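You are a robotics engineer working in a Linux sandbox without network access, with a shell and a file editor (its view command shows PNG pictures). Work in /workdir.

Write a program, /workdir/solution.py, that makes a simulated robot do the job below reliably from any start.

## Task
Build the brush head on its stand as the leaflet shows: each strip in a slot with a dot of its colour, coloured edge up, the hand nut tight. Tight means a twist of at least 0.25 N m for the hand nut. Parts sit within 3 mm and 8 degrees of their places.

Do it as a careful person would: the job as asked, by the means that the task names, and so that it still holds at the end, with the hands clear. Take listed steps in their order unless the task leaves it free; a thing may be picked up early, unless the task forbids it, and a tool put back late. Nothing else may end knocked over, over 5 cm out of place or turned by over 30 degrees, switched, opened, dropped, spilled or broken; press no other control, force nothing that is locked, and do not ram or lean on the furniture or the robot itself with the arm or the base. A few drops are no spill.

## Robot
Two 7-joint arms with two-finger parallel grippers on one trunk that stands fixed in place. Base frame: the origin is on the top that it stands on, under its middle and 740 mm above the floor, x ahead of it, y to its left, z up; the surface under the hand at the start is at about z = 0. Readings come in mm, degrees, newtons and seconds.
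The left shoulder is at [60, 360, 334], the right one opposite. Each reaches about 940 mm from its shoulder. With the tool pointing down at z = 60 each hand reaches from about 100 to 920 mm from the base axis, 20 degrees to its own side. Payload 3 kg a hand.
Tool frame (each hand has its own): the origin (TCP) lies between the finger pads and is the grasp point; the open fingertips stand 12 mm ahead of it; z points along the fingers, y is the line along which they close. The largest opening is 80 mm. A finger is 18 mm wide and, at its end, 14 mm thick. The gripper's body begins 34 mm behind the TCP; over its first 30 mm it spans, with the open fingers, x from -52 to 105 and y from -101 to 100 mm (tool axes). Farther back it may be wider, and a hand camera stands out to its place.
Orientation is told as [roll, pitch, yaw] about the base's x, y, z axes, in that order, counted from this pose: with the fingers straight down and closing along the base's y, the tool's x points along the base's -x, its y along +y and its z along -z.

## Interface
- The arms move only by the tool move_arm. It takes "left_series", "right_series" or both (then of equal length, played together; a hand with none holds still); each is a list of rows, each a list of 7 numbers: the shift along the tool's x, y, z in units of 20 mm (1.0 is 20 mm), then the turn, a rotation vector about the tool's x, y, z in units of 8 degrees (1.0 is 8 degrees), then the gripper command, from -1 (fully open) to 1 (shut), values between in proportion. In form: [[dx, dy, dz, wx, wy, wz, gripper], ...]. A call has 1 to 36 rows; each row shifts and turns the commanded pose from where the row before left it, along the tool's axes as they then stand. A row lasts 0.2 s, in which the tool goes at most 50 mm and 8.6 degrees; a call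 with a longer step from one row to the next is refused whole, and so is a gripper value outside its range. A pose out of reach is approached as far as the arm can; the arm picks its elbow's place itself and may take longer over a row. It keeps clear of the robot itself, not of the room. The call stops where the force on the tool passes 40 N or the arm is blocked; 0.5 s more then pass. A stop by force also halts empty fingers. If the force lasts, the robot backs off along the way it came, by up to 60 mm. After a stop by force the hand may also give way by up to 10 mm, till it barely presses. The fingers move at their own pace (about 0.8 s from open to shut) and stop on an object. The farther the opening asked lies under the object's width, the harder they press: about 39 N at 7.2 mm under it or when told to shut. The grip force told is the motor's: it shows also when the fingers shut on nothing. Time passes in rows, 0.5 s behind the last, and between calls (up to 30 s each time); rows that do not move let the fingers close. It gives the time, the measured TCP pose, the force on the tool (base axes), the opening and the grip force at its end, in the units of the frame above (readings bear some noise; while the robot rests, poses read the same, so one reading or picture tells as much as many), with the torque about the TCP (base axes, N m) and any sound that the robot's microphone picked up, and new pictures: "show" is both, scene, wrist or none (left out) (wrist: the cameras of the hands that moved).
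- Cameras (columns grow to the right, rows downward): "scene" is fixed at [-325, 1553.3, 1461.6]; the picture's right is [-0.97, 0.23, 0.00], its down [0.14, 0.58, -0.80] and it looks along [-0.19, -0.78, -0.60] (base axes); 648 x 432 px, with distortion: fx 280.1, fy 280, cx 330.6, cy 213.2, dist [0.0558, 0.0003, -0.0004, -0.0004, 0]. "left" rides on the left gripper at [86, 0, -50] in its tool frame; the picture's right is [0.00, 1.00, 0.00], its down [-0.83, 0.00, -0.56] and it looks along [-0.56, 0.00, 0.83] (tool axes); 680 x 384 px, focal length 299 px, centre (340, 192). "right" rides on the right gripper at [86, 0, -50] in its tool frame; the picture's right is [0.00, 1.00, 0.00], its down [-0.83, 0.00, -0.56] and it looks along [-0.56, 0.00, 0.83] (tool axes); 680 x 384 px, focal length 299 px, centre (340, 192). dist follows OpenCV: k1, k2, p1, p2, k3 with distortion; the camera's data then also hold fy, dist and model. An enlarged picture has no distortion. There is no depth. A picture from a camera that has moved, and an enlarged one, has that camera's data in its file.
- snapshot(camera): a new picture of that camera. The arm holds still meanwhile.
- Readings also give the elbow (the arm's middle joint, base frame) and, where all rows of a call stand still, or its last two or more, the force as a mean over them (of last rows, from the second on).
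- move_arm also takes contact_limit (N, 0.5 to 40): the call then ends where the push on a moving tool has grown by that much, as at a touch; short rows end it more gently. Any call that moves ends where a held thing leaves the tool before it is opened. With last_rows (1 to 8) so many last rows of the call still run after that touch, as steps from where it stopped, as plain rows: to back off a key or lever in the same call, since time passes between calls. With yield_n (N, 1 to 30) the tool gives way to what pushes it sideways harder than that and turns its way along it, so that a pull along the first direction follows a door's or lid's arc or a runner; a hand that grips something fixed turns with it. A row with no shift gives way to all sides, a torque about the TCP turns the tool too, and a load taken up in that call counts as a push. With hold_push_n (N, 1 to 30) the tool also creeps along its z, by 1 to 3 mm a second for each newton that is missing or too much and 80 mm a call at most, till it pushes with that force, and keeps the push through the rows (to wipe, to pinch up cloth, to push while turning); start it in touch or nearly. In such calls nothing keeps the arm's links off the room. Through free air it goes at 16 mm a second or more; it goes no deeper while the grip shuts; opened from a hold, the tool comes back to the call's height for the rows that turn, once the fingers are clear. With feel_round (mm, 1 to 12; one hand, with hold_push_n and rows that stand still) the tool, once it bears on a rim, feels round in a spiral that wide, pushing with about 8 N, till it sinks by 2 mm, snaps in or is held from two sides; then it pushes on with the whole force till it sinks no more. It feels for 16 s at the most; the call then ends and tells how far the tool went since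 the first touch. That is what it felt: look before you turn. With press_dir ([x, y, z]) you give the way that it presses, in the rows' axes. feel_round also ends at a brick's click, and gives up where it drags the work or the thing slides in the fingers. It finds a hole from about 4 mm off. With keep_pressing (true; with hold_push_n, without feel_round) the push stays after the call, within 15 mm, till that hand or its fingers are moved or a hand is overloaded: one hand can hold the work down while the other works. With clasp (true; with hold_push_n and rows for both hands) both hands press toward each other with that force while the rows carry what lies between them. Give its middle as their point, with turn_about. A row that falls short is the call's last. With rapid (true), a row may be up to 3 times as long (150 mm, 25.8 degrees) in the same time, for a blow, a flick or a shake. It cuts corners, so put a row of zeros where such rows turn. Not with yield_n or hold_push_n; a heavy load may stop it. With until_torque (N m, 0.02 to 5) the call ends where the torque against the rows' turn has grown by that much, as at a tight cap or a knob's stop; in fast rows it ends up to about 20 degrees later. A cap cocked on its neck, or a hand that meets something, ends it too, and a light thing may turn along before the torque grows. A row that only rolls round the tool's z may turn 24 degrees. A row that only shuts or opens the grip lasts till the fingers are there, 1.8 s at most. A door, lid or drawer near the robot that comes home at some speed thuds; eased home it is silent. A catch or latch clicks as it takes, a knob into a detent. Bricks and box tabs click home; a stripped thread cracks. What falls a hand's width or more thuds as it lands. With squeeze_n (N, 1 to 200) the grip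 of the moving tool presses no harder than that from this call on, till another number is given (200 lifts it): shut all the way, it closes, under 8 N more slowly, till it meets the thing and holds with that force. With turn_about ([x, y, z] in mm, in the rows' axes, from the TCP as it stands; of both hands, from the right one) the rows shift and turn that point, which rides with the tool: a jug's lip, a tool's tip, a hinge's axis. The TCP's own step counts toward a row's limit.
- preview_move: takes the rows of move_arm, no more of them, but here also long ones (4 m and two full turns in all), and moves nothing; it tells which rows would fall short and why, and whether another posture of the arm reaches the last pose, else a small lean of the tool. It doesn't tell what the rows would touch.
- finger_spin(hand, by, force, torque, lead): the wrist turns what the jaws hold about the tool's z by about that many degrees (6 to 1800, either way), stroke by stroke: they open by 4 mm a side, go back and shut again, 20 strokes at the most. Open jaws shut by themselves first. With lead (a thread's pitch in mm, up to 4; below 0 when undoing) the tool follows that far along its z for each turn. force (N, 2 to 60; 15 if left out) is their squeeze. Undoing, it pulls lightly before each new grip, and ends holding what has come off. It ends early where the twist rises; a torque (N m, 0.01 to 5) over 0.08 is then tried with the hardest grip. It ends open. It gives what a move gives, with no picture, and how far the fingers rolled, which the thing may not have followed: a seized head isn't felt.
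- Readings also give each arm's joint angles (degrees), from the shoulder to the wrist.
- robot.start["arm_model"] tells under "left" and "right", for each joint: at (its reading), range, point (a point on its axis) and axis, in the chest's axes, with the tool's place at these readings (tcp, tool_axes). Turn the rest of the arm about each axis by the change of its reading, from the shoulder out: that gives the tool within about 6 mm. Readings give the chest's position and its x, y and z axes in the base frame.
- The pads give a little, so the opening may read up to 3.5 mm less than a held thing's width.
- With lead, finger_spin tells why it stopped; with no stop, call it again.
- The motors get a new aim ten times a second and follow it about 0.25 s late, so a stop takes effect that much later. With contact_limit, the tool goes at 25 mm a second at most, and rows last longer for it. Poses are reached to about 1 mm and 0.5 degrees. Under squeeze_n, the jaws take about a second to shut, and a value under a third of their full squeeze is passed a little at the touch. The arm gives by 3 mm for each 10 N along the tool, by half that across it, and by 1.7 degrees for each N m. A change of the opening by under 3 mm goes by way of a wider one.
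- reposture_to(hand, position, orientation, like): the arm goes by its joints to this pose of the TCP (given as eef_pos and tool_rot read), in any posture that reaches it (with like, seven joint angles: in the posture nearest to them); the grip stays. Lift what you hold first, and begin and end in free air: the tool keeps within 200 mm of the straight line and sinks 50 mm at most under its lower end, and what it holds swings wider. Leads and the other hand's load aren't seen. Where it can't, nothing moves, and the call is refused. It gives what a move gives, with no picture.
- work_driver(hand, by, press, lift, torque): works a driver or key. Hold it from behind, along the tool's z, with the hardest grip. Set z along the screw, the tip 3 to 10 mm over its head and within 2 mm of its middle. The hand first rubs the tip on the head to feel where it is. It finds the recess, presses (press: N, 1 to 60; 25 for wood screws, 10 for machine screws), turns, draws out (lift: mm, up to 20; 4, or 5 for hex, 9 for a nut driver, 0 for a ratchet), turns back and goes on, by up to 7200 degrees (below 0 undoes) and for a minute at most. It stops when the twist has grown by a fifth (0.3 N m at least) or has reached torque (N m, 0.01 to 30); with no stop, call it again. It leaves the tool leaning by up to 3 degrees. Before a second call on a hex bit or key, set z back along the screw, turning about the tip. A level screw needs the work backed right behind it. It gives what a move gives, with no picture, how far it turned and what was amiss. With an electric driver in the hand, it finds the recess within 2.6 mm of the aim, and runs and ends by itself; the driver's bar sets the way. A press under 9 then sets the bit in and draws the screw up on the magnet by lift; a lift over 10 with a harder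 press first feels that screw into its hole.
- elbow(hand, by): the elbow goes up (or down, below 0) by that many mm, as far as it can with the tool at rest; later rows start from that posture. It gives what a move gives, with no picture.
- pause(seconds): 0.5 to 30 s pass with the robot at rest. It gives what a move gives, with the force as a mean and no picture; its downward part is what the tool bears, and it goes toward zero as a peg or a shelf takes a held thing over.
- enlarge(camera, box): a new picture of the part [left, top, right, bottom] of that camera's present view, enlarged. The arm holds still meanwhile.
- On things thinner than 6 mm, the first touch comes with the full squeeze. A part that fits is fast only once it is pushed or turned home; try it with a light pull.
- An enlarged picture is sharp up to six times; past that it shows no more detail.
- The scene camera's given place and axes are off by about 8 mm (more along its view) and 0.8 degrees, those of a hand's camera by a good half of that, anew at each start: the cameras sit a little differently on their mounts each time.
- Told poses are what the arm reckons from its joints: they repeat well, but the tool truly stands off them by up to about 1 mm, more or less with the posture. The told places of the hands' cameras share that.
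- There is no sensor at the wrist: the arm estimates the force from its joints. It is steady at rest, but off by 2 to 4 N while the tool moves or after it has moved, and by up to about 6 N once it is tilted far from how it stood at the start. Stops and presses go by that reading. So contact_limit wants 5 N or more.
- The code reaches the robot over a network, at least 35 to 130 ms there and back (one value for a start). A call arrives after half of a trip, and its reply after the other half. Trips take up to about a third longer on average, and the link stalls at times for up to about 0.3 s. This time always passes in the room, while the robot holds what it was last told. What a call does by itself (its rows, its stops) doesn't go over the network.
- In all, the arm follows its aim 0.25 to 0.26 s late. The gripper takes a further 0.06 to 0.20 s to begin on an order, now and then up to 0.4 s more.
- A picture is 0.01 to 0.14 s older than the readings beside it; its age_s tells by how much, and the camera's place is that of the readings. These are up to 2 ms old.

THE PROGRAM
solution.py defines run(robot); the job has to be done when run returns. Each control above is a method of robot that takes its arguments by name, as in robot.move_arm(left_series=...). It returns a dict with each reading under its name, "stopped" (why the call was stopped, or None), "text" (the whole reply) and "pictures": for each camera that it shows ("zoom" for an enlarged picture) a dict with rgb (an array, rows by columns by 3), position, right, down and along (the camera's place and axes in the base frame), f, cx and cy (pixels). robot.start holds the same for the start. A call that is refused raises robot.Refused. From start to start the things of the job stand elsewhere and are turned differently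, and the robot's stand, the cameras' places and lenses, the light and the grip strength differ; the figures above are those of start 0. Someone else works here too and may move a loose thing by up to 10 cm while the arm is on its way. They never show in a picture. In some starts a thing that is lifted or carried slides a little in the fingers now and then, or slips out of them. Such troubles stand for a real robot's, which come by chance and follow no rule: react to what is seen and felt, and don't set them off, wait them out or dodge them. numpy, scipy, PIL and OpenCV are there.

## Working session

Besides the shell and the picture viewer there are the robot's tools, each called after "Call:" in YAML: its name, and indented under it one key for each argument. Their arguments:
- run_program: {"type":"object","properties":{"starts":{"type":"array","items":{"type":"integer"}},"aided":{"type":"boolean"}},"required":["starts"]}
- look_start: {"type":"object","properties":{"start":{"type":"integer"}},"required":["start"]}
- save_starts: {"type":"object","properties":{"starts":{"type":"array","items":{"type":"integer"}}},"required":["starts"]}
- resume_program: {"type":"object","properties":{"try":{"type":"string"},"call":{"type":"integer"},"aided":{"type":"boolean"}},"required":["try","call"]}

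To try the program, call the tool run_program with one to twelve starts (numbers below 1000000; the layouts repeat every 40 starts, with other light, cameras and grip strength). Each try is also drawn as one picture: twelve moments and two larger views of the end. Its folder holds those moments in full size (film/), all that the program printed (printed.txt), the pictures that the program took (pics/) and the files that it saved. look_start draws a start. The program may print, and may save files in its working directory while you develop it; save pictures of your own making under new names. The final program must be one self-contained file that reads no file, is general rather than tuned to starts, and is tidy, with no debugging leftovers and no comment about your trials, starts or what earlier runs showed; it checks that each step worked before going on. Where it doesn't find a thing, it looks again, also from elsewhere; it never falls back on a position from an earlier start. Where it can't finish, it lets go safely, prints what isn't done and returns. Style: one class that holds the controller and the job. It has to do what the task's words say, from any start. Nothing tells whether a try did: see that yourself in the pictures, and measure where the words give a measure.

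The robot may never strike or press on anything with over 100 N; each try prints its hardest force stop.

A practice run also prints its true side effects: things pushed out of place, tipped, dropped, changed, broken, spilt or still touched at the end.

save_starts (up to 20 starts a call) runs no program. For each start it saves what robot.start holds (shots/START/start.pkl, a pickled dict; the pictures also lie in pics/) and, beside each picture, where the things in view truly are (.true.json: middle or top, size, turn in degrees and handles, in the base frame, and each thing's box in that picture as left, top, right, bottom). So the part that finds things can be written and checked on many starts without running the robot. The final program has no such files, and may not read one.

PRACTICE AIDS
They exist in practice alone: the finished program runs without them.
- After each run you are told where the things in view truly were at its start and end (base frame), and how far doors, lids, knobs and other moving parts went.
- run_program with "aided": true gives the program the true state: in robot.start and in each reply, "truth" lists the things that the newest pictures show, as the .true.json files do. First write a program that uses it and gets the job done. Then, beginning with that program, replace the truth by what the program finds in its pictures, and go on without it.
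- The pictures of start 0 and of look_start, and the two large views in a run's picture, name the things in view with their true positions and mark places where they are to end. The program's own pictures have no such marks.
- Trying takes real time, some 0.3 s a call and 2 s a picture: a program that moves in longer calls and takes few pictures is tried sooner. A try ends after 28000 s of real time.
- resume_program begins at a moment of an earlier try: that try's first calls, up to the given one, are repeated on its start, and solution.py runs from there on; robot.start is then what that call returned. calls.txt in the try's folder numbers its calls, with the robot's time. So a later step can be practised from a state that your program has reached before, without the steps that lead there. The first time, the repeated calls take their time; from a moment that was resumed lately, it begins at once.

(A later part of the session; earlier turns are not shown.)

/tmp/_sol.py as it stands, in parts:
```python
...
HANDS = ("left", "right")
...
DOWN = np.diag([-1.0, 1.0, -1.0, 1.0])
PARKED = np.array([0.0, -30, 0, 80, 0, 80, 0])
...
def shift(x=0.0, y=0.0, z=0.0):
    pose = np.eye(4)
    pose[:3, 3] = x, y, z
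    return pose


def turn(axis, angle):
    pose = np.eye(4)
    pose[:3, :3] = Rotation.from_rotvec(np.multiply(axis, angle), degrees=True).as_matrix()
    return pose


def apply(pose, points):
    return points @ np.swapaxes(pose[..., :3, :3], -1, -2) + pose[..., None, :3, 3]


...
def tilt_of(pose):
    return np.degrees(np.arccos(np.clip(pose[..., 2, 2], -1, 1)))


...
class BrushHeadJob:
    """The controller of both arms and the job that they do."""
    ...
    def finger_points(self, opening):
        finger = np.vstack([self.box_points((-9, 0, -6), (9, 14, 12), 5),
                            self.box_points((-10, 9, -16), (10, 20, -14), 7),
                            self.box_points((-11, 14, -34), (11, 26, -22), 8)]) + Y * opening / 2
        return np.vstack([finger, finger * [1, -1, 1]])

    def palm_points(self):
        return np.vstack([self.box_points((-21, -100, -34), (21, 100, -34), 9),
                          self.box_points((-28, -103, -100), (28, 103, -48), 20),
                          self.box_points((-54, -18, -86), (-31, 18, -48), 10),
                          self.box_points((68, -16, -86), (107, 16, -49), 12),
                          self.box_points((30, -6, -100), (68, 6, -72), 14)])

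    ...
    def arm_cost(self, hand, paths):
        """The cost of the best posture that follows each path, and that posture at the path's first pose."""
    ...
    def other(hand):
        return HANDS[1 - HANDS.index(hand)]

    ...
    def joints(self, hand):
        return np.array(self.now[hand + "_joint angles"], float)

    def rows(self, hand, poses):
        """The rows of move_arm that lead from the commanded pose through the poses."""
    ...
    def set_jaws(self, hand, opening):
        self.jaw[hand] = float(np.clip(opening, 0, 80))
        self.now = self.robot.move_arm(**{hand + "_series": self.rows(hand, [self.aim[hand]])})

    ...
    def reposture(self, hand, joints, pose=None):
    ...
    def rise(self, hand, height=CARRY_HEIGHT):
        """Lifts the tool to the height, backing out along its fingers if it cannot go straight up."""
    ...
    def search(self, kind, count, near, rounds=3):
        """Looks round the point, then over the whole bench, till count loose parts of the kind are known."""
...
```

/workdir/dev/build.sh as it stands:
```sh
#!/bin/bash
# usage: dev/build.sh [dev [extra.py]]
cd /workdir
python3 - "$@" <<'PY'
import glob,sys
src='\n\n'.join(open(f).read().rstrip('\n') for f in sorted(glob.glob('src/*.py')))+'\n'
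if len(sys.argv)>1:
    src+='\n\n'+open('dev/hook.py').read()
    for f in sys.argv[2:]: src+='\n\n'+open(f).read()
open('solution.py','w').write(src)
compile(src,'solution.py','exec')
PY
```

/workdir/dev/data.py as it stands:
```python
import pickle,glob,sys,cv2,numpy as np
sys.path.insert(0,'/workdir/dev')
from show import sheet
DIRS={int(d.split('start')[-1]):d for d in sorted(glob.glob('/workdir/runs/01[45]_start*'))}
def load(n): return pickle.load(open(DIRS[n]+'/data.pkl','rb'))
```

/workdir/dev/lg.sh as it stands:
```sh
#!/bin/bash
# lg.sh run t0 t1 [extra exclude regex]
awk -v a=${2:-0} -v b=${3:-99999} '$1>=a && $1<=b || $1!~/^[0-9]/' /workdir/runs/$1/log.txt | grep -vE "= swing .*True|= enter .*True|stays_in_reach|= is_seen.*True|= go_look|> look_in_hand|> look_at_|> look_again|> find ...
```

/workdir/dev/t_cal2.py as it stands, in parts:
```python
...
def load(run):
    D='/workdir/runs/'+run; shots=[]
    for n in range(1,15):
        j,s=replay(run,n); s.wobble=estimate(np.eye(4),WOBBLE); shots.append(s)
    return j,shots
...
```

View /workdir/pics/m1.png

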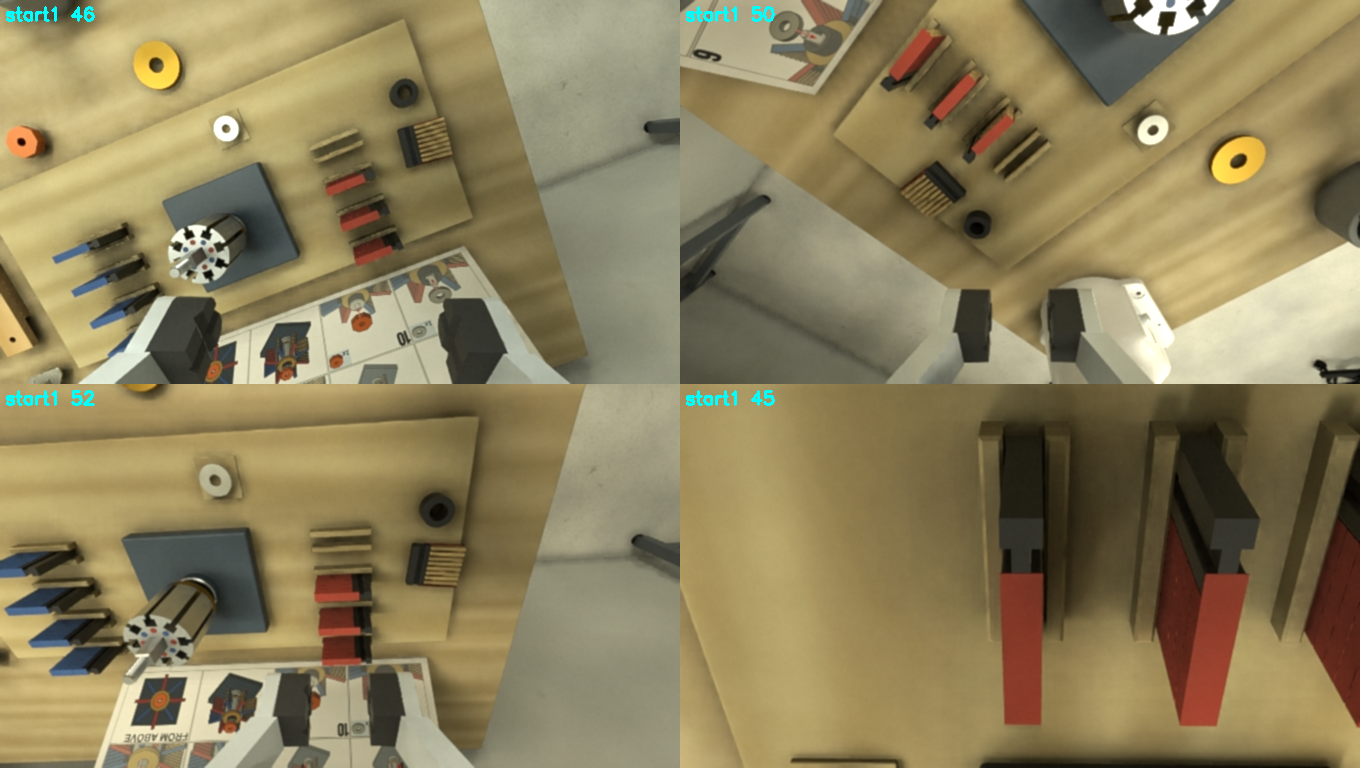

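```bash
cd /workdir; W=200 dev/lg.sh 020_start23 860 1400 "= move|look_at_|lower_onto" | cut -c1-170 | head -70; FIT="|xxxx" dev/lg.sh 020_start38 629 700 | grep -E "is_seen|< examine" | head
```

```text
 868.4 659 < look_again -> True
 877.5 666 ! move_arm stopped in row 4 (right hand): the held thing left the tool; the commanded pose is now the measured one ['heard: thud'] [339.9, 150.6, 215.4] [-1.7,
 881.9 668 = holds -> False (16.5, 68.9)
 881.9 668 < pick -> False
 881.9 668 < shift_part -> None
 881.9 668 > search blue 1 [339.7 150.8 197.4] 1
 888.8 674 < examine -> <blue [308.4 59.1 23.8] t89 y79 s1.00/65>
 888.8 674 < search -> True
 888.8 674 = plan_fetch <blue [308.4 59.1 23.8] t89 y79 s1.00/65> -> ()
 888.8 674 > shift_part <blue [308.4 59.1 23.8] t89 y79 s1.00/65>
 888.8 674 = plan_shift <blue [308.4 59.1 23.8] t89 y79 s1.00/65> -> [7: <way right c28 [308.9 60.5 35.6] lean37 yaw175>]
 888.8 674 > pick <blue [308.4 59.1 23.8] t89 y79 s1.00/65> <way right c28 [308.9 60.5 35.6] lean37 yaw175>
 897.3 680 < look_again -> True
 906.8 687 < pick -> True
 906.8 688 < look_in_hand -> True [7.3 -0.2 -9.1 -39 41.8 -79.6]
 906.8 688 > set_down
 912.9 693 < look_in_hand -> True [7.4 -0.4 -9.5 -38.7 41.7 -79.7]
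 922.0 699 < examine -> <blue [339.8 150.7 17.8] t87 y-30 s0.97/65>
 922.0 699 < set_down -> None
 922.0 699 < shift_part -> None
 922.0 699 = plan_fetch <blue [339.8 150.7 17.8] t87 y-30 s0.97/65> -> ()
 922.0 699 > shift_part <blue [339.8 150.7 17.8] t87 y-30 s0.97/65>
 922.0 699 = plan_shift <blue [339.8 150.7 17.8] t87 y-30 s0.97/65> -> [4: <way right c34 [340.7 149.3 29.6] lean34 yaw65>]
 922.0 699 > pick <blue [339.8 150.7 17.8] t87 y-30 s0.97/65> <way right c34 [340.7 149.3 29.6] lean34 yaw65>
 928.5 705 < look_again -> True
 928.5 705 < pick -> False
 928.5 705 < shift_part -> None
 928.5 705 = plan_fetch <blue [339.8 150.4 17.2] t90 y-30 s0.97/65> -> ()
 928.5 705 > shift_part <blue [339.8 150.4 17.2] t90 y-30 s0.97/65>
 928.5 705 = plan_shift <blue [339.8 150.4 17.2] t90 y-30 s0.97/65> -> [8: <way right c25 [339.8 150.4 29.1] lean38 yaw60>]
 928.5 705 > pick <blue [339.8 150.4 17.2] t90 y-30 s0.97/65> <way right c25 [339.8 150.4 29.1] lean38 yaw60>
 935.6 713 < look_again -> True
 944.9 720 < pick -> True
 944.9 721 < look_in_hand -> True [8.2 -0 -9.4 -38.5 41.2 -80.3]
 944.9 721 > set_down
 948.7 726 < look_in_hand -> True [8.2 -0.5 -9.6 -38.6 41.5 -80.1]
 957.8 732 < examine -> <blue [339.4 149.8 19.2] t92 y-30 s0.95/65>
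 957.8 732 < set_down -> None
 957.8 732 < shift_part -> None
 957.8 732 = plan_fetch <blue [339.4 149.8 19.2] t92 y-30 s0.95/65> -> ()
 957.8 732 > shift_part <blue [339.4 149.8 19.2] t92 y-30 s0.95/65>
 957.8 732 = plan_shift <blue [339.4 149.8 19.2] t92 y-30 s0.95/65> -> [8: <way left c38 [340.8 148.6 31 ] lean39 yaw-127>]
 957.8 732 > pick <blue [339.4 149.8 19.2] t92 y-30 s0.95/65> <way left c38 [340.8 148.6 31 ] lean39 yaw-127>
 969.6 739 < look_again -> True
 979.2 746 < pick -> True
 979.2 747 < look_in_hand -> True [4.7 0.4 -9.8 -100.5 -92.3 48.7]
 979.2 747 > set_down
 984.1 752 < look_in_hand -> True [3.8 0.3 -10.5 38.8 41.5 78.5]
 989.7 759 < look_in_hand -> True [4.7 0.4 -11.4 39.1 39.5 80.9]
 998.9 765 < examine -> <blue [339.3 150 16.5] t90 y59 s0.98/65>
 998.9 765 < set_down -> None
 998.9 765 < shift_part -> None
 998.9 765 = plan_fetch <blue [339.3 150 16.5] t90 y59 s0.98/65> -> ()
 998.9 765 > shift_part <blue [339.3 150 16.5] t90 y59 s0.98/65>
 998.9 765 = plan_shift <blue [339.3 150 16.5] t90 y59 s0.98/65> -> [8: <way left c25 [339.3 150 28.4] lean38 yaw-31>]
 998.9 765 > pick <blue [339.3 150 16.5] t90 y59 s0.98/65> <way left c25 [339.3 150 28.4] lean38 yaw-31>
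1006.0 771 < look_again -> True
1015.5 778 < pick -> True
1015.5 779 < look_in_hand -> True [6.9 0 -9.4 39.4 42.1 79.5]
1015.5 779 > set_down
1019.3 784 < look_in_hand -> True [6.6 0.2 -9.5 39.2 41.7 79.6]
1028.1 790 < examine -> <blue [340.7 150 17.5] t85 y59 s0.97/65>
1028.1 790 < set_down -> None
1028.1 790 < shift_part -> None
1028.1 790 = plan_fetch <blue [340.7 150 17.5] t85 y59 s0.97/65> -> ()
1028.1 790 > shift_part <blue [340.7 150 17.5] t85 y59 s0.97/65>
1028.1 790 = plan_shift <blue [340.7 150 17.5] t85 y59 s0.97/65> -> [6: <way left c34 [340.5 151.7 29.2] lean33 yaw-35>]
1028.1 790 > pick <blue [340.7 150 17.5] t85 y59 s0.97/65> <way left c34 [340.5 151.7 29.2] lean33 yaw-35>
1035.0 796 < look_again -> True
1035.0 796 < pick -> False
 647.0 507 < examine -> <blue [495.8 63.1 16.7] t94 y89 s0.94/65>
 653.0 511 < examine -> <blue [496.5 64 15.7] t85 y92 s0.90/65>
 659.2 515 < examine -> <blue [495.3 63.4 9.9] t80 y90 s0.88/83>
 665.5 519 < examine -> <blue [496.6 63.9 17.7] t83 y92 s0.93/65>
 671.4 523 < examine -> <blue [498.7 64.1 17.5] t85 y91 s0.88/65>
 677.7 527 < examine -> <blue [496.7 64.1 17 ] t97 y92 s0.90/65>
 684.1 531 < examine -> <blue [496 63.1 21.2] t90 y90 s0.83/77>
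 690.4 535 < examine -> <blue [496.4 63.3 15.6] t87 y90 s0.87/65>
 696.3 539 < examine -> <blue [496.7 64.2 17.5] t83 y92 s0.93/65>
```

```bash
cd /workdir; grep -E "is_seen" runs/020_start23/log.txt | awk '$1>880' | sed -E 's/ +/ /g' | cut -c1-110 | head -24; grep -E "is_seen" runs/020_start38/log.txt | awk '$1>630' | sed -E 's/ +/ /g' | cut -c1-110| head -3; grep is_seen runs/016_start0/log.txt | awk '$1>311' | sed -E 's/ +/ /g' | cut -c1-110| head -5; grep is_seen runs/018_start14/log.txt | awk '$1>299' | sed -E 's/ +/ /g' | cut -c1-110| head -3
```

```text
 888.8 674 = is_seen <shot 138> <blue [308.4 59.1 23.8] t89 y79 s1.00/65> -> True (0.0s)
 897.3 680 = is_seen <shot 139> <blue [308.9 59.5 23. ] t90 y79 s0.83/65> -> True (0.0s)
 922.0 699 = is_seen <shot 142> <blue [339.8 150.7 17.8] t87 y-30 s0.97/65> -> True (0.0s)
 928.5 705 = is_seen <shot 143> <blue [339.8 150.4 17.2] t90 y-30 s0.83/65> -> True (0.0s)
 935.6 713 = is_seen <shot 144> <blue [339.8 150.5 17.4] t90 y-30 s0.87/65> -> True (0.0s)
 957.8 732 = is_seen <shot 147> <blue [339.4 149.8 19.2] t92 y-30 s0.95/65> -> True (0.0s)
 969.6 739 = is_seen <shot 148> <blue [338.6 150.8 16.8] t90 y-30 s0.98/65> -> True (0.0s)
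 998.9 765 = is_seen <shot 152> <blue [339.3 150. 16.5] t90 y59 s0.98/65> -> True (0.0s)
1006.0 771 = is_seen <shot 153> <blue [339.7 150.4 16.9] t90 y60 s0.98/65> -> True (0.0s)
1028.1 790 = is_seen <shot 156> <blue [340.7 150. 17.5] t85 y59 s0.97/65> -> True (0.0s)
1035.0 796 = is_seen <shot 157> <blue [340.8 150.1 16.9] t90 y60 s0.98/65> -> True (0.0s)
1041.9 804 = is_seen <shot 158> <blue [340.7 149.9 16.7] t90 y60 s0.98/65> -> True (0.0s)
1064.3 823 = is_seen <shot 161> <blue [340.8 149.6 16.5] t90 y60 s0.97/65> -> True (0.0s)
1071.1 829 = is_seen <shot 162> <blue [340.9 149.7 17. ] t90 y60 s0.98/65> -> True (0.0s)
1092.9 848 = is_seen <shot 165> <blue [340.6 149.7 16.6] t90 y60 s0.89/65> -> True (0.0s)
1099.7 854 = is_seen <shot 166> <blue [340.8 149.5 17.2] t90 y60 s0.98/65> -> True (0.0s)
1127.1 880 = is_seen <shot 170> <blue [340.4 150. 16.8] t90 y60 s0.98/65> -> True (0.0s)
1133.9 886 = is_seen <shot 171> <blue [340.5 149.7 17.1] t90 y60 s0.98/65> -> True (0.0s)
1162.4 918 = is_seen <shot 176> <blue [343. 148.6 16.5] t90 y60 s1.00/65> -> True (0.0s)
1173.7 925 = is_seen <shot 177> <blue [344. 147.7 17.1] t90 y60 s1.00/65> -> True (0.0s)
1197.0 944 = is_seen <shot 180> <blue [339. 149.9 18.7] t93 y-30 s1.00/65> -> True (0.0s)
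1205.8 950 = is_seen <shot 181> <blue [339.4 149.2 16.8] t90 y-30 s0.83/89> -> True (0.0s)
1218.7 959 = is_seen <shot 182> <blue [338.1 150.7 17.3] t90 y-30 s0.95/65> -> True (0.0s)
 647.0 507 = is_seen <shot 93> <blue [495.8 63.1 16.7] t94 y89 s0.94/65> -> True (0.0s)
 653.0 511 = is_seen <shot 95> <blue [496.5 64. 15.7] t85 y92 s0.90/65> -> True (0.0s)
 659.2 515 = is_seen <shot 97> <blue [495.3 63.4 9.9] t80 y90 s0.88/83> -> True (0.0s)
 326.5 257 = is_seen <shot 51> <red [407.7 253.7 36. ] t1 y-87 s0.36/64> -> False (0.0s)
 326.5 257 = is_seen <shot 51> <red [420.7 258.7 16.5] t91 y90 s0.68/46> -> False (0.0s)
 332.0 265 = is_seen <shot 52> <red [451.1 257.3 39.4] t2 y-90 s0.99/68> -> True (0.0s)
 351.1 282 = is_seen <shot 54> <red [ 263.1 -146.6 34.6] t5 y-60 s0.85/64> -> True (0.0s)
 355.4 288 = is_seen <shot 55> <red [ 261.5 -147.4 35.8] t1 y-60 s0.90/68> -> True (0.0s)
 312.7 228 = is_seen <shot 51> <red [317. 253.8 36.2] t2 y-90 s0.96/54> -> True (0.0s)
 325.4 235 = is_seen <shot 52> <red [317.6 254.1 37.5] t0 y-90 s0.94/79> -> True (0.0s)
 357.8 264 = is_seen <shot 57> <red [362. 253.8 37.1] t0 y-90 s0.89/76> -> True (0.0s)
```

```bash
cd /workdir/dev; python3 rep.py 020_start23 138n 142n 153n 160n 020_start38 93n 92n
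```

```text
(no output)
```

View /workdir/pics/m1.png

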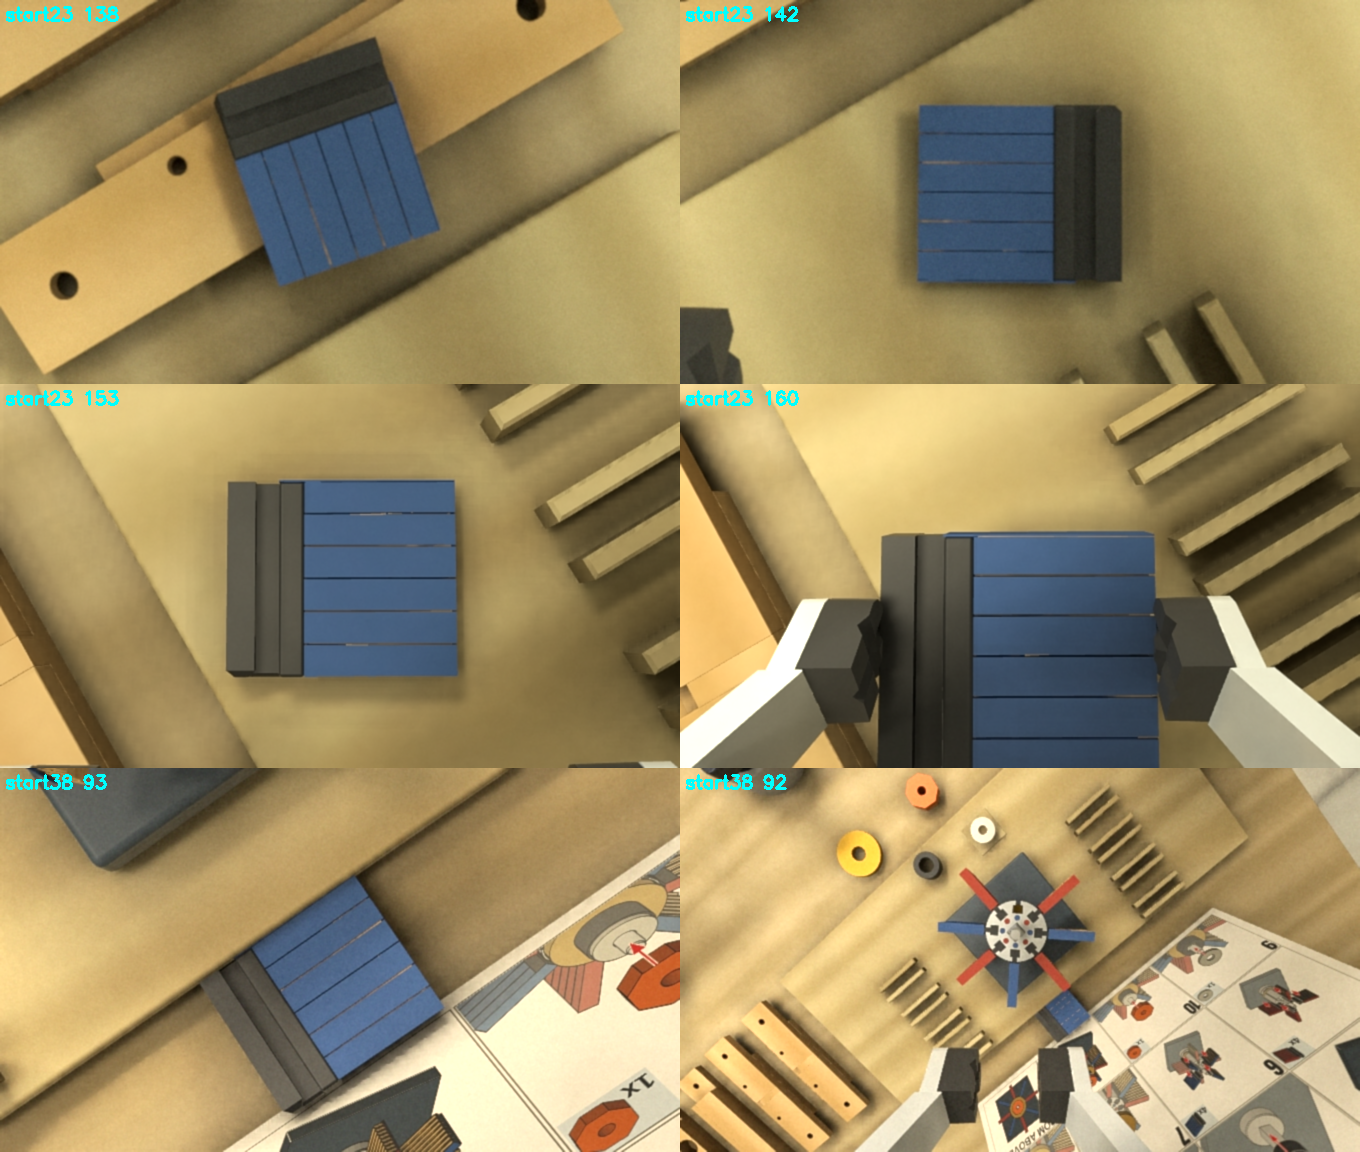

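```bash
cd /workdir; grep -h "preview" runs/020_start35/log.txt | head -2; grep -h "preview" runs/020_start18/log.txt | head -1; W=200 dev/lg.sh 020_start35 0 400 | grep -B6 -A3 "preview" | head -24
cat > dev/x_probe3.py <<'E'
import re
def run(robot):
    j=BrushHeadJob(robot)
    seed=int(abs(robot.start['left_eef_pos'][0])*10); rng=np.random.default_rng(seed)
    for h in HANDS: j.rise(h,350)
    B=np.array([60,360,0.]); out=[]; shown=0
    for hand in ('right','left'):
        j.reposture(j.other(hand),PARKED); j.set_jaws(hand,45)
        for rep in range(9):
            bear=rng.uniform(-75,50); u=np.array([np.cos(np.radians(bear)),np.sin(np.radians(bear)),0])
            yaw0=rng.choice([0,180]); lean0=30
            R=turn(Z,bear)@turn(Y,lean0)@turn(Z,yaw0)@DOWN
            top=shift(*(B+250*u+260*Z))@R
            cost,q=j.arm_cost(hand,top[None,None])
            if not np.isfinite(cost[0]) or not j.reposture(hand,q[0],top): continue
            for k in range(28):
                lean=rng.uniform(25,56) if yaw0==0 else rng.uniform(5,35)
                R=turn(Z,bear+rng.normal()*15)@turn(Y,lean)@turn(X,rng.normal()*3)@turn(Z,yaw0+rng.normal()*15)@DOWN
                z=rng.uniform(13,30)
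                poses=[shift(*(B+250*u+120*Z))@R,shift(*(B+215*u+z*Z))@R]+[shift(*(B+r*u+z*Z))@R for r in range(190,88,-3)]
                o=robot.preview_move(**{hand+'_series':j.rows(hand,poses)}); t=o['text']
                if shown<3: print(t[:600],[k for k in o if k!='text']); shown+=1
                out.append(dict(hand=hand,poses=np.array(poses),text=t,q=j.joints(hand),top=top,qo=j.joints(j.other(hand))))
        j.reposture(hand,PARKED)
    _pk.dump((robot.start,out),open('probe.pkl','wb')); print(len(out))
E
dev/build.sh dev dev/x_probe3.py
```

```text
 108.9   72      preview left hand would fall short: row 2 (row 2: the arm would meet the robot's body; short by 39.0 mm and 0.0 degrees; no clear posture reaches the last pose from here)
 117.4   75      preview left hand would fall short: row 2 (row 2: the arm would meet the robot's body; short by 39.0 mm and 0.0 degrees; no clear posture reaches the last pose from here)
 117.6   77     preview right hand would fall short: row 2 (row 2: the arm would meet the robot's body; short by 15.0 mm and 0.0 degrees; no clear posture reaches the last pose from here; it does with the tool turned by [1.0
 96.3 67 = plan_fetch <ring [158.5 72.2 8.1] t0 y8 s0.98/88> -> [4: <way right c3 [158.5 72.2 14.1] lean0 yaw-97>]
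 96.3 67 = plan_fetch <ring [170 340.5 8 ] t0 y-5 s0.90/75> -> ()
 96.3 67 = plan_fetch <ring [170 340.5 8 ] t0 y-5 s0.90/75> -> ()
 96.3 67 > shift_part <ring [170 340.5 8 ] t0 y-5 s0.90/75>
 96.3 67 = plan_shift <ring [170 340.5 8 ] t0 y-5 s0.90/75> -> (<way left c66 [172.5 335 22.8] lean47 yaw-65>,<way left c66 [172.5 335 22.8] lean47 yaw-65>)
 96.3 67 > pick <ring [170 340.5 8 ] t0 y-5 s0.90/75> <way left c66 [172.5 335 22.8] lean47 yaw-65>
 108.9 72 preview left hand would fall short: row 2 (row 2: the arm would meet the robot's body; short by 39.0 mm and 0.0 degrees; no clear posture reaches the last pose from here)
 108.9 72 = enter <way left c66 [172.5 335 22.8] lean47 yaw-65> -> False
 108.9 72 < pick -> False
 108.9 72 < shift_part -> None
--
 108.9 72 = plan_fetch <ring [158.5 72.2 8.1] t0 y8 s0.98/88> -> [4: <way right c3 [158.5 72.2 14.1] lean0 yaw-97>]
 108.9 72 = plan_fetch <ring [170 340.5 8 ] t0 y-5 s0.90/75> -> ()
 108.9 72 = plan_fetch <ring [170 340.5 8 ] t0 y-5 s0.90/75> -> ()
 108.9 72 > shift_part <ring [170 340.5 8 ] t0 y-5 s0.90/75>
 108.9 72 = plan_shift <ring [170 340.5 8 ] t0 y-5 s0.90/75> -> (<way left c66 [172.5 335 22.8] lean47 yaw-65>,<way left c91 [172.5 335 22.8] lean47 yaw-65>)
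 108.9 72 > pick <ring [170 340.5 8 ] t0 y-5 s0.90/75> <way left c66 [172.5 335 22.8] lean47 yaw-65>
 117.4 75 preview left hand would fall short: row 2 (row 2: the arm would meet the robot's body; short by 39.0 mm and 0.0 degrees; no clear posture reaches the last pose from here)
 117.4 75 = enter <way left c66 [172.5 335 22.8] lean47 yaw-65> -> False
 117.4 75 < pick -> False
 117.4 75 < shift_part -> None
--
 117.4 75 = plan_fetch <ring [158.5 72.2 8.1] t0 y8 s0.98/88> -> [4: <way right c3 [158.5 72.2 14.1] lean0 yaw-97>]
 117.4 75 = plan_fetch <ring [170 340.5 8 ] t0 y-5 s0.90/75> -> ()
```

Call:
run_program:
  starts: [35,18]
  aided: true

```text
start 35: the program ran to its end; ended at 87 s after 385 calls; force stops 0; side effects: none; picture: runs/021_start35/film.png
truly, at the start (base frame, mm): slotted hub middle [400.0, 402.0, 33.0], turned -27.0 degrees; spacer ring middle [171.0, 340.0, 8.0], turned 83.0 degrees; end flange middle [130.0, 191.0, 4.0], turned -102.0 degrees; spacer ring middle [159.0, 72.0, 8.0], turned 124.0 degrees; end flange middle [358.0, -182.0, 16.0], turned -156.0 degrees; red brush strip middle [318.0, 255.0, 37.0], turned -90.0 degrees; blue brush strip middle [318.0, -65.0, 37.0], turned -90.0 degrees; red brush strip middle [362.0, 255.0, 37.0], turned -90.0 degrees; blue brush strip middle [362.0, -65.0, 37.0], turned -90.0 degrees; red brush strip middle [406.0, 255.0, 37.0], turned -90.0 degrees; blue brush strip middle [406.0, -65.0, 37.0], turned -90.0 degrees; red brush strip middle [450.0, 255.0, 37.0], turned -90.0 degrees; blue brush strip middle [450.0, -65.0, 37.0], turned -90.0 degrees; thick washer middle [250.0, 140.0, 22.0], turned -90.0 degrees; hand nut middle [250.0, 288.0, 20.0], turned -20.0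 degrees; leaflet middle [588.0, 112.0, 133.0], turned -89.0 degrees
truly, at the end (base frame, mm): slotted hub middle [400.0, 402.0, 33.0], turned -27.0 degrees; spacer ring middle [171.0, 340.0, 8.0], turned 83.0 degrees; end flange middle [130.0, 191.0, 4.0], turned -102.0 degrees; spacer ring middle [159.0, 72.0, 8.0], turned 124.0 degrees; end flange middle [358.0, -182.0, 16.0], turned -156.0 degrees; red brush strip middle [318.0, 255.0, 37.0], turned -90.0 degrees; blue brush strip middle [318.0, -65.0, 37.0], turned -90.0 degrees; red brush strip middle [362.0, 255.0, 37.0], turned -90.0 degrees; blue brush strip middle [362.0, -65.0, 37.0], turned -90.0 degrees; red brush strip middle [406.0, 255.0, 37.0], turned -90.0 degrees; blue brush strip middle [406.0, -65.0, 37.0], turned -90.0 degrees; red brush strip middle [450.0, 255.0, 37.0], turned -90.0 degrees; blue brush strip middle [450.0, -65.0, 37.0], turned -90.0 degrees; thick washer middle [250.0, 140.0, 22.0], turned -90.0 degrees; hand nut middle [250.0, 288.0, 20.0], turned -20.0 degrees
right hand would fall short: row 16, 17, 18, 19, 20, 21, 22, 23, 24, 25, 26, 27, 28, 29, 30, 31, 32, 33, 34, 35, 36 (row 16: the arm would meet the robot's body; short by 4.0 mm and 0.0 degrees; no clear posture reaches the last pose from here) ['stopped', 'right hand would fall short', 'truth', 'pictures']
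right hand would fall short: row 12, 13, 14, 15, 16, 17, 18, 19, 20, 21, 22, 23, 24, 25, 26, 27, 28, 29, 30, 31, 32, 33, 34, 35, 36 (row 12: the arm would meet the robot's body; short by 3.0 mm and 0.0 degrees; no clear posture reaches the last pose from here) ['stopped', 'right hand would fall short', 'truth', 'pictures']
right hand would fall short: row 1, 2, 15, 16, 17, 18, 19, 20, 21, 22, 23, 24, 25, 26, 27, 28, 29, 30, 31, 32, 33, 34, 35, 36 (row 1: the arm is stretched; short by 10.0 mm and 2.0 degrees; no clear posture reaches the last pose from here) ['stopped', 'right hand would fall short', 'truth', 'pictures']
364

start 18: the program ran to its end; ended at 116 s after 387 calls; force stops 0; side effects: none; picture: runs/021_start18/film.png
truly, at the start (base frame, mm): slotted hub middle [273.0, 366.0, 31.0], turned 21.0 degrees; spacer ring middle [163.0, 273.0, 8.0], turned -9.0 degrees; end flange middle [102.0, -7.0, 4.0], turned 165.0 degrees; spacer ring middle [173.0, -124.0, 8.0], turned 10.0 degrees; end flange middle [264.0, -206.0, 16.0], turned 32.0 degrees; red brush strip middle [318.0, 205.0, 37.0], turned -90.0 degrees; blue brush strip middle [318.0, -115.0, 37.0], turned -90.0 degrees; red brush strip middle [362.0, 205.0, 37.0], turned -90.0 degrees; blue brush strip middle [362.0, -115.0, 37.0], turned -90.0 degrees; red brush strip middle [406.0, 205.0, 37.0], turned -90.0 degrees; blue brush strip middle [406.0, -115.0, 37.0], turned -90.0 degrees; red brush strip middle [450.0, 205.0, 37.0], turned -90.0 degrees; blue brush strip middle [450.0, -115.0, 37.0], turned -90.0 degrees; thick washer middle [250.0, 90.0, 22.0], turned -90.0 degrees; hand nut middle [195.0, 63.0, 10.0], turned 69.0 degrees; cup hinge middle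 [470.0, -295.0, 31.0], turned -90.0 degrees
truly, at the end (base frame, mm): slotted hub middle [273.0, 366.0, 31.0], turned 21.0 degrees; spacer ring middle [163.0, 273.0, 8.0], turned -9.0 degrees; end flange middle [102.0, -7.0, 4.0], turned 165.0 degrees; spacer ring middle [173.0, -124.0, 8.0], turned 10.0 degrees; end flange middle [264.0, -206.0, 16.0], turned 32.0 degrees; red brush strip middle [318.0, 205.0, 37.0], turned -90.0 degrees; blue brush strip middle [318.0, -115.0, 37.0], turned -90.0 degrees; red brush strip middle [362.0, 205.0, 37.0], turned -90.0 degrees; blue brush strip middle [362.0, -115.0, 37.0], turned -90.0 degrees; red brush strip middle [406.0, 205.0, 37.0], turned -90.0 degrees; blue brush strip middle [406.0, -115.0, 37.0], turned -90.0 degrees; red brush strip middle [450.0, 205.0, 37.0], turned -90.0 degrees; blue brush strip middle [450.0, -115.0, 37.0], turned -90.0 degrees; thick washer middle [250.0, 90.0, 22.0], turned -90.0 degrees; hand nut middle [195.0, 63.0, 10.0], turned 69.0 degrees
right hand would fall short: row 22, 23, 24, 25, 26, 27, 28, 29, 30, 31, 32, 33, 34, 35, 36 (row 22: the arm would meet the robot's body; short by 6.0 mm and 0.0 degrees; no clear posture reaches the last pose from here) ['stopped', 'right hand would fall short', 'truth', 'pictures']
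right hand would fall short: row 19, 20, 21, 22, 23, 24, 25, 26, 27, 28, 29, 30, 31, 32, 33, 34, 35, 36 (row 19: the arm would meet the robot's body; short by 5.0 mm and 0.0 degrees; no clear posture reaches the last pose from here) ['stopped', 'right hand would fall short', 'truth', 'pictures']
right hand would fall short: row 13, 14, 15, 16, 17, 18, 19, 20, 21, 22, 23, 24, 25, 26, 27, 28, 29, 30, 31, 32, 33, 34, 35, 36 (row 13: the arm would meet the robot's body; short by 3.0 mm and 0.0 degrees; no clear posture reaches the last pose from here) ['stopped', 'right hand would fall short', 'truth', 'pictures']
364
```

```bash
cd /workdir/dev; cat > t_ko.py <<'E'
from lib import *
import re
rows=[]
for run in ('021_start35','021_start18'):
    st,out=pickle.load(open('/workdir/runs/%s/probe.pkl'%run,'rb')); j=BrushHeadJob(Record(start=st))
    for o in out:
        t=o['text']; m=re.search(r'row ([\d, ]+) \(row (\d+): ([^;]*);',t)
        if not m: continue
        bad=[int(x) for x in m.group(1).split(',')]
        k=36
        while k-1 in bad: k-=1
        if k<4 or int(m.group(2))!=k: continue
        P=o['poses'][k-2]; Pn=o['poses'][k-1]; P=P.copy(); P[:3,3]=(P[:3,3]+Pn[:3,3])/2
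        rows.append((o['hand'],m.group(3),P,o['q'],j))
if __name__=='__main__':
  from collections import Counter
  print(Counter((r[0],r[1]) for r in rows))
  import matplotlib; matplotlib.use('Agg'); import matplotlib.pyplot as plt
E
python3 t_ko.py 2>&1 | tail -3
python3 - <<'E'
import sys; sys.path.insert(0,'/workdir/dev')
from t_ko import *
j=rows[0][4]; H=np.vstack([j.palm_points(),j.finger_points(45)])
for hand in ('right','left'):
  R=[]
  for h,why,P,q,j in rows:
    if h!=hand or 'body' not in why: continue
    pts=apply(P,H); d=pts[:,:2]-j.arm['left'].shoulder[:2]; r=np.hypot(*d.T); i=r.argmin()
    R.append((np.degrees(np.arctan2(d[i,1],d[i,0])),r[i],pts[i,2],*H[i],180-tilt_of(P),np.hypot(*(P[:2,3]-[60,360]))))
  R=np.array(sorted(R)); print(hand,len(R)); print(np.round(R[::max(1,len(R)//36)]).astype(int))
E
```

```text
    import matplotlib; matplotlib.use('Agg'); import matplotlib.pyplot as plt
    ^^^^^^^^^^^^^^^^^
ModuleNotFoundError: No module named 'matplotlib'
right 187
[[-96  90  68 -28 103 -48  12 162]
 [-71  92 116 107  16 -49  35 146]
 [-65  94 129 107 -16 -49  38 152]
 [-61 102  87 -54  18 -48  18 144]
 [-60 101  76 -54 -18 -48  16 144]
 [-56  95 145 107   5 -49  55 116]
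 [-54 100  78 -54 -18 -48  11 146]
 [-54 100  85 -54 -18 -48  31 126]
 [-52  99  78 -54  18 -48  15 140]
 [-51 100  88 -54  18 -48  13 144]
 [-47  93 131 107 -16 -49  39 150]
 [-41  94 130 107 -16 -49  39 140]
 [-39  96 128 107 -16 -49  41 138]
 [-37 101  99 -54   0 -48  34 119]
 [-34 100  93 -54 -18 -48  25 132]
 [-32  97  30   9 -36  12  54 126]
 [-31 100  84 -54 -18 -48  30 126]
 [-30 100  85 -54  18 -48  32 123]
 [-30 102  39   9 -36  12  55 128]
 [-28  98  30   9 -36  12  35 128]
 [-28  92 113 107  16 -49  28 164]
 [-25  98  97 -28 -84 -48  20 134]
 [-24  92 119 107  -5 -49  38 146]
 [-23  92 133 107 -16 -49  53 122]
 [-21  99  68 -28 -84 -48  12 144]
 [-20  92 122 107   5 -49  33 156]
 [-17  91 119 107 -16 -49  32 155]
 [-16  91 126 107 -16 -49  33 156]
 [-16  94 123 107   5 -49  44 137]
 [-15  89 125 107 -16 -49  38 144]
 [-14  92 140 107   5 -49  44 134]
 [-13  90 137 107  16 -49  55 117]
 [-10  92 117 107 -16 -49  25 171]
 [ -8  93 121 107  16 -49  28 164]
 [ -6  92 119 107  16 -49  31 158]
 [ -3  91 117 107 -16 -49  33 146]
 [  0  91 117 107 -16 -49  34 143]
 [  9  91 116 107 -16 -49  43 128]]
left 232
[[ -83  109   54  -21  100  -34   30  156]
 [ -49  100   98   21 -100  -34   37  134]
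 [ -30  138   87  -54   18  -48   26  171]
 [ -25   97  128  107   16  -49   55  120]
 [ -21   92  115  107   16  -49   35  146]
 [ -17  147   89  -54   18  -48   24  180]
 [ -15   91  125  107   16  -49   39  144]
 [ -13   93  111  107  -16  -49   25  170]
 [ -11   91  119  107  -16  -49   34  152]
 [  -9   93   28    9  -36   12   53  116]
 [  -7   92  138  107  -16  -49   51  122]
 [  -6   90  108  107  -16  -49   29  162]
 [  -4   90  124  107  -16  -49   44  134]
 [  -3   90  146  107   16  -49   54  114]
 [   0   89  117  107   16  -49   35  146]
 [   1   89  133  107   -5  -49   48  128]
 [   2   95  135  107    5  -49   52  122]
 [   5   92  138  107  -16  -49   54  117]
 [   6   89  117  107  -16  -49   34  153]
 [   8   90  128  107  -16  -49   50  123]
 [  10  140   87  -54   18  -48   26  170]
 [  12   87  118  107  -16  -49   30  156]
 [  13   97   93  -54  -18  -48   30  122]
 [  14   90  124  107  -16  -49   44  132]
 [  15   90  108  107  -16  -49   27  146]
 [  18   90  121  107   16  -49   31  158]
 [  19   87  113  107   16  -49   27  158]
 [  22  135   93  -54   18  -48   30  168]
 [  24   88  139  107   16  -49   50  120]
 [  27   89  117  107   16  -49   28  162]
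 [  28   88  127  107    5  -49   48  122]
 [  30   95   15   -9  -36   12   31  122]
 [  32   86  128  107  -16  -49   44  131]
 [  34   84  142  107  -16  -49   48  120]
 [  37   96   37    9   36   12   52  116]
 [  45   82  131  107  -16  -49   36  140]
 [  48  135   82  -54   18  -48   27  164]
 [  50   84  130  107  -16  -49   35  131]
 [  54   86   57  -21 -100  -34   30  150]]
```

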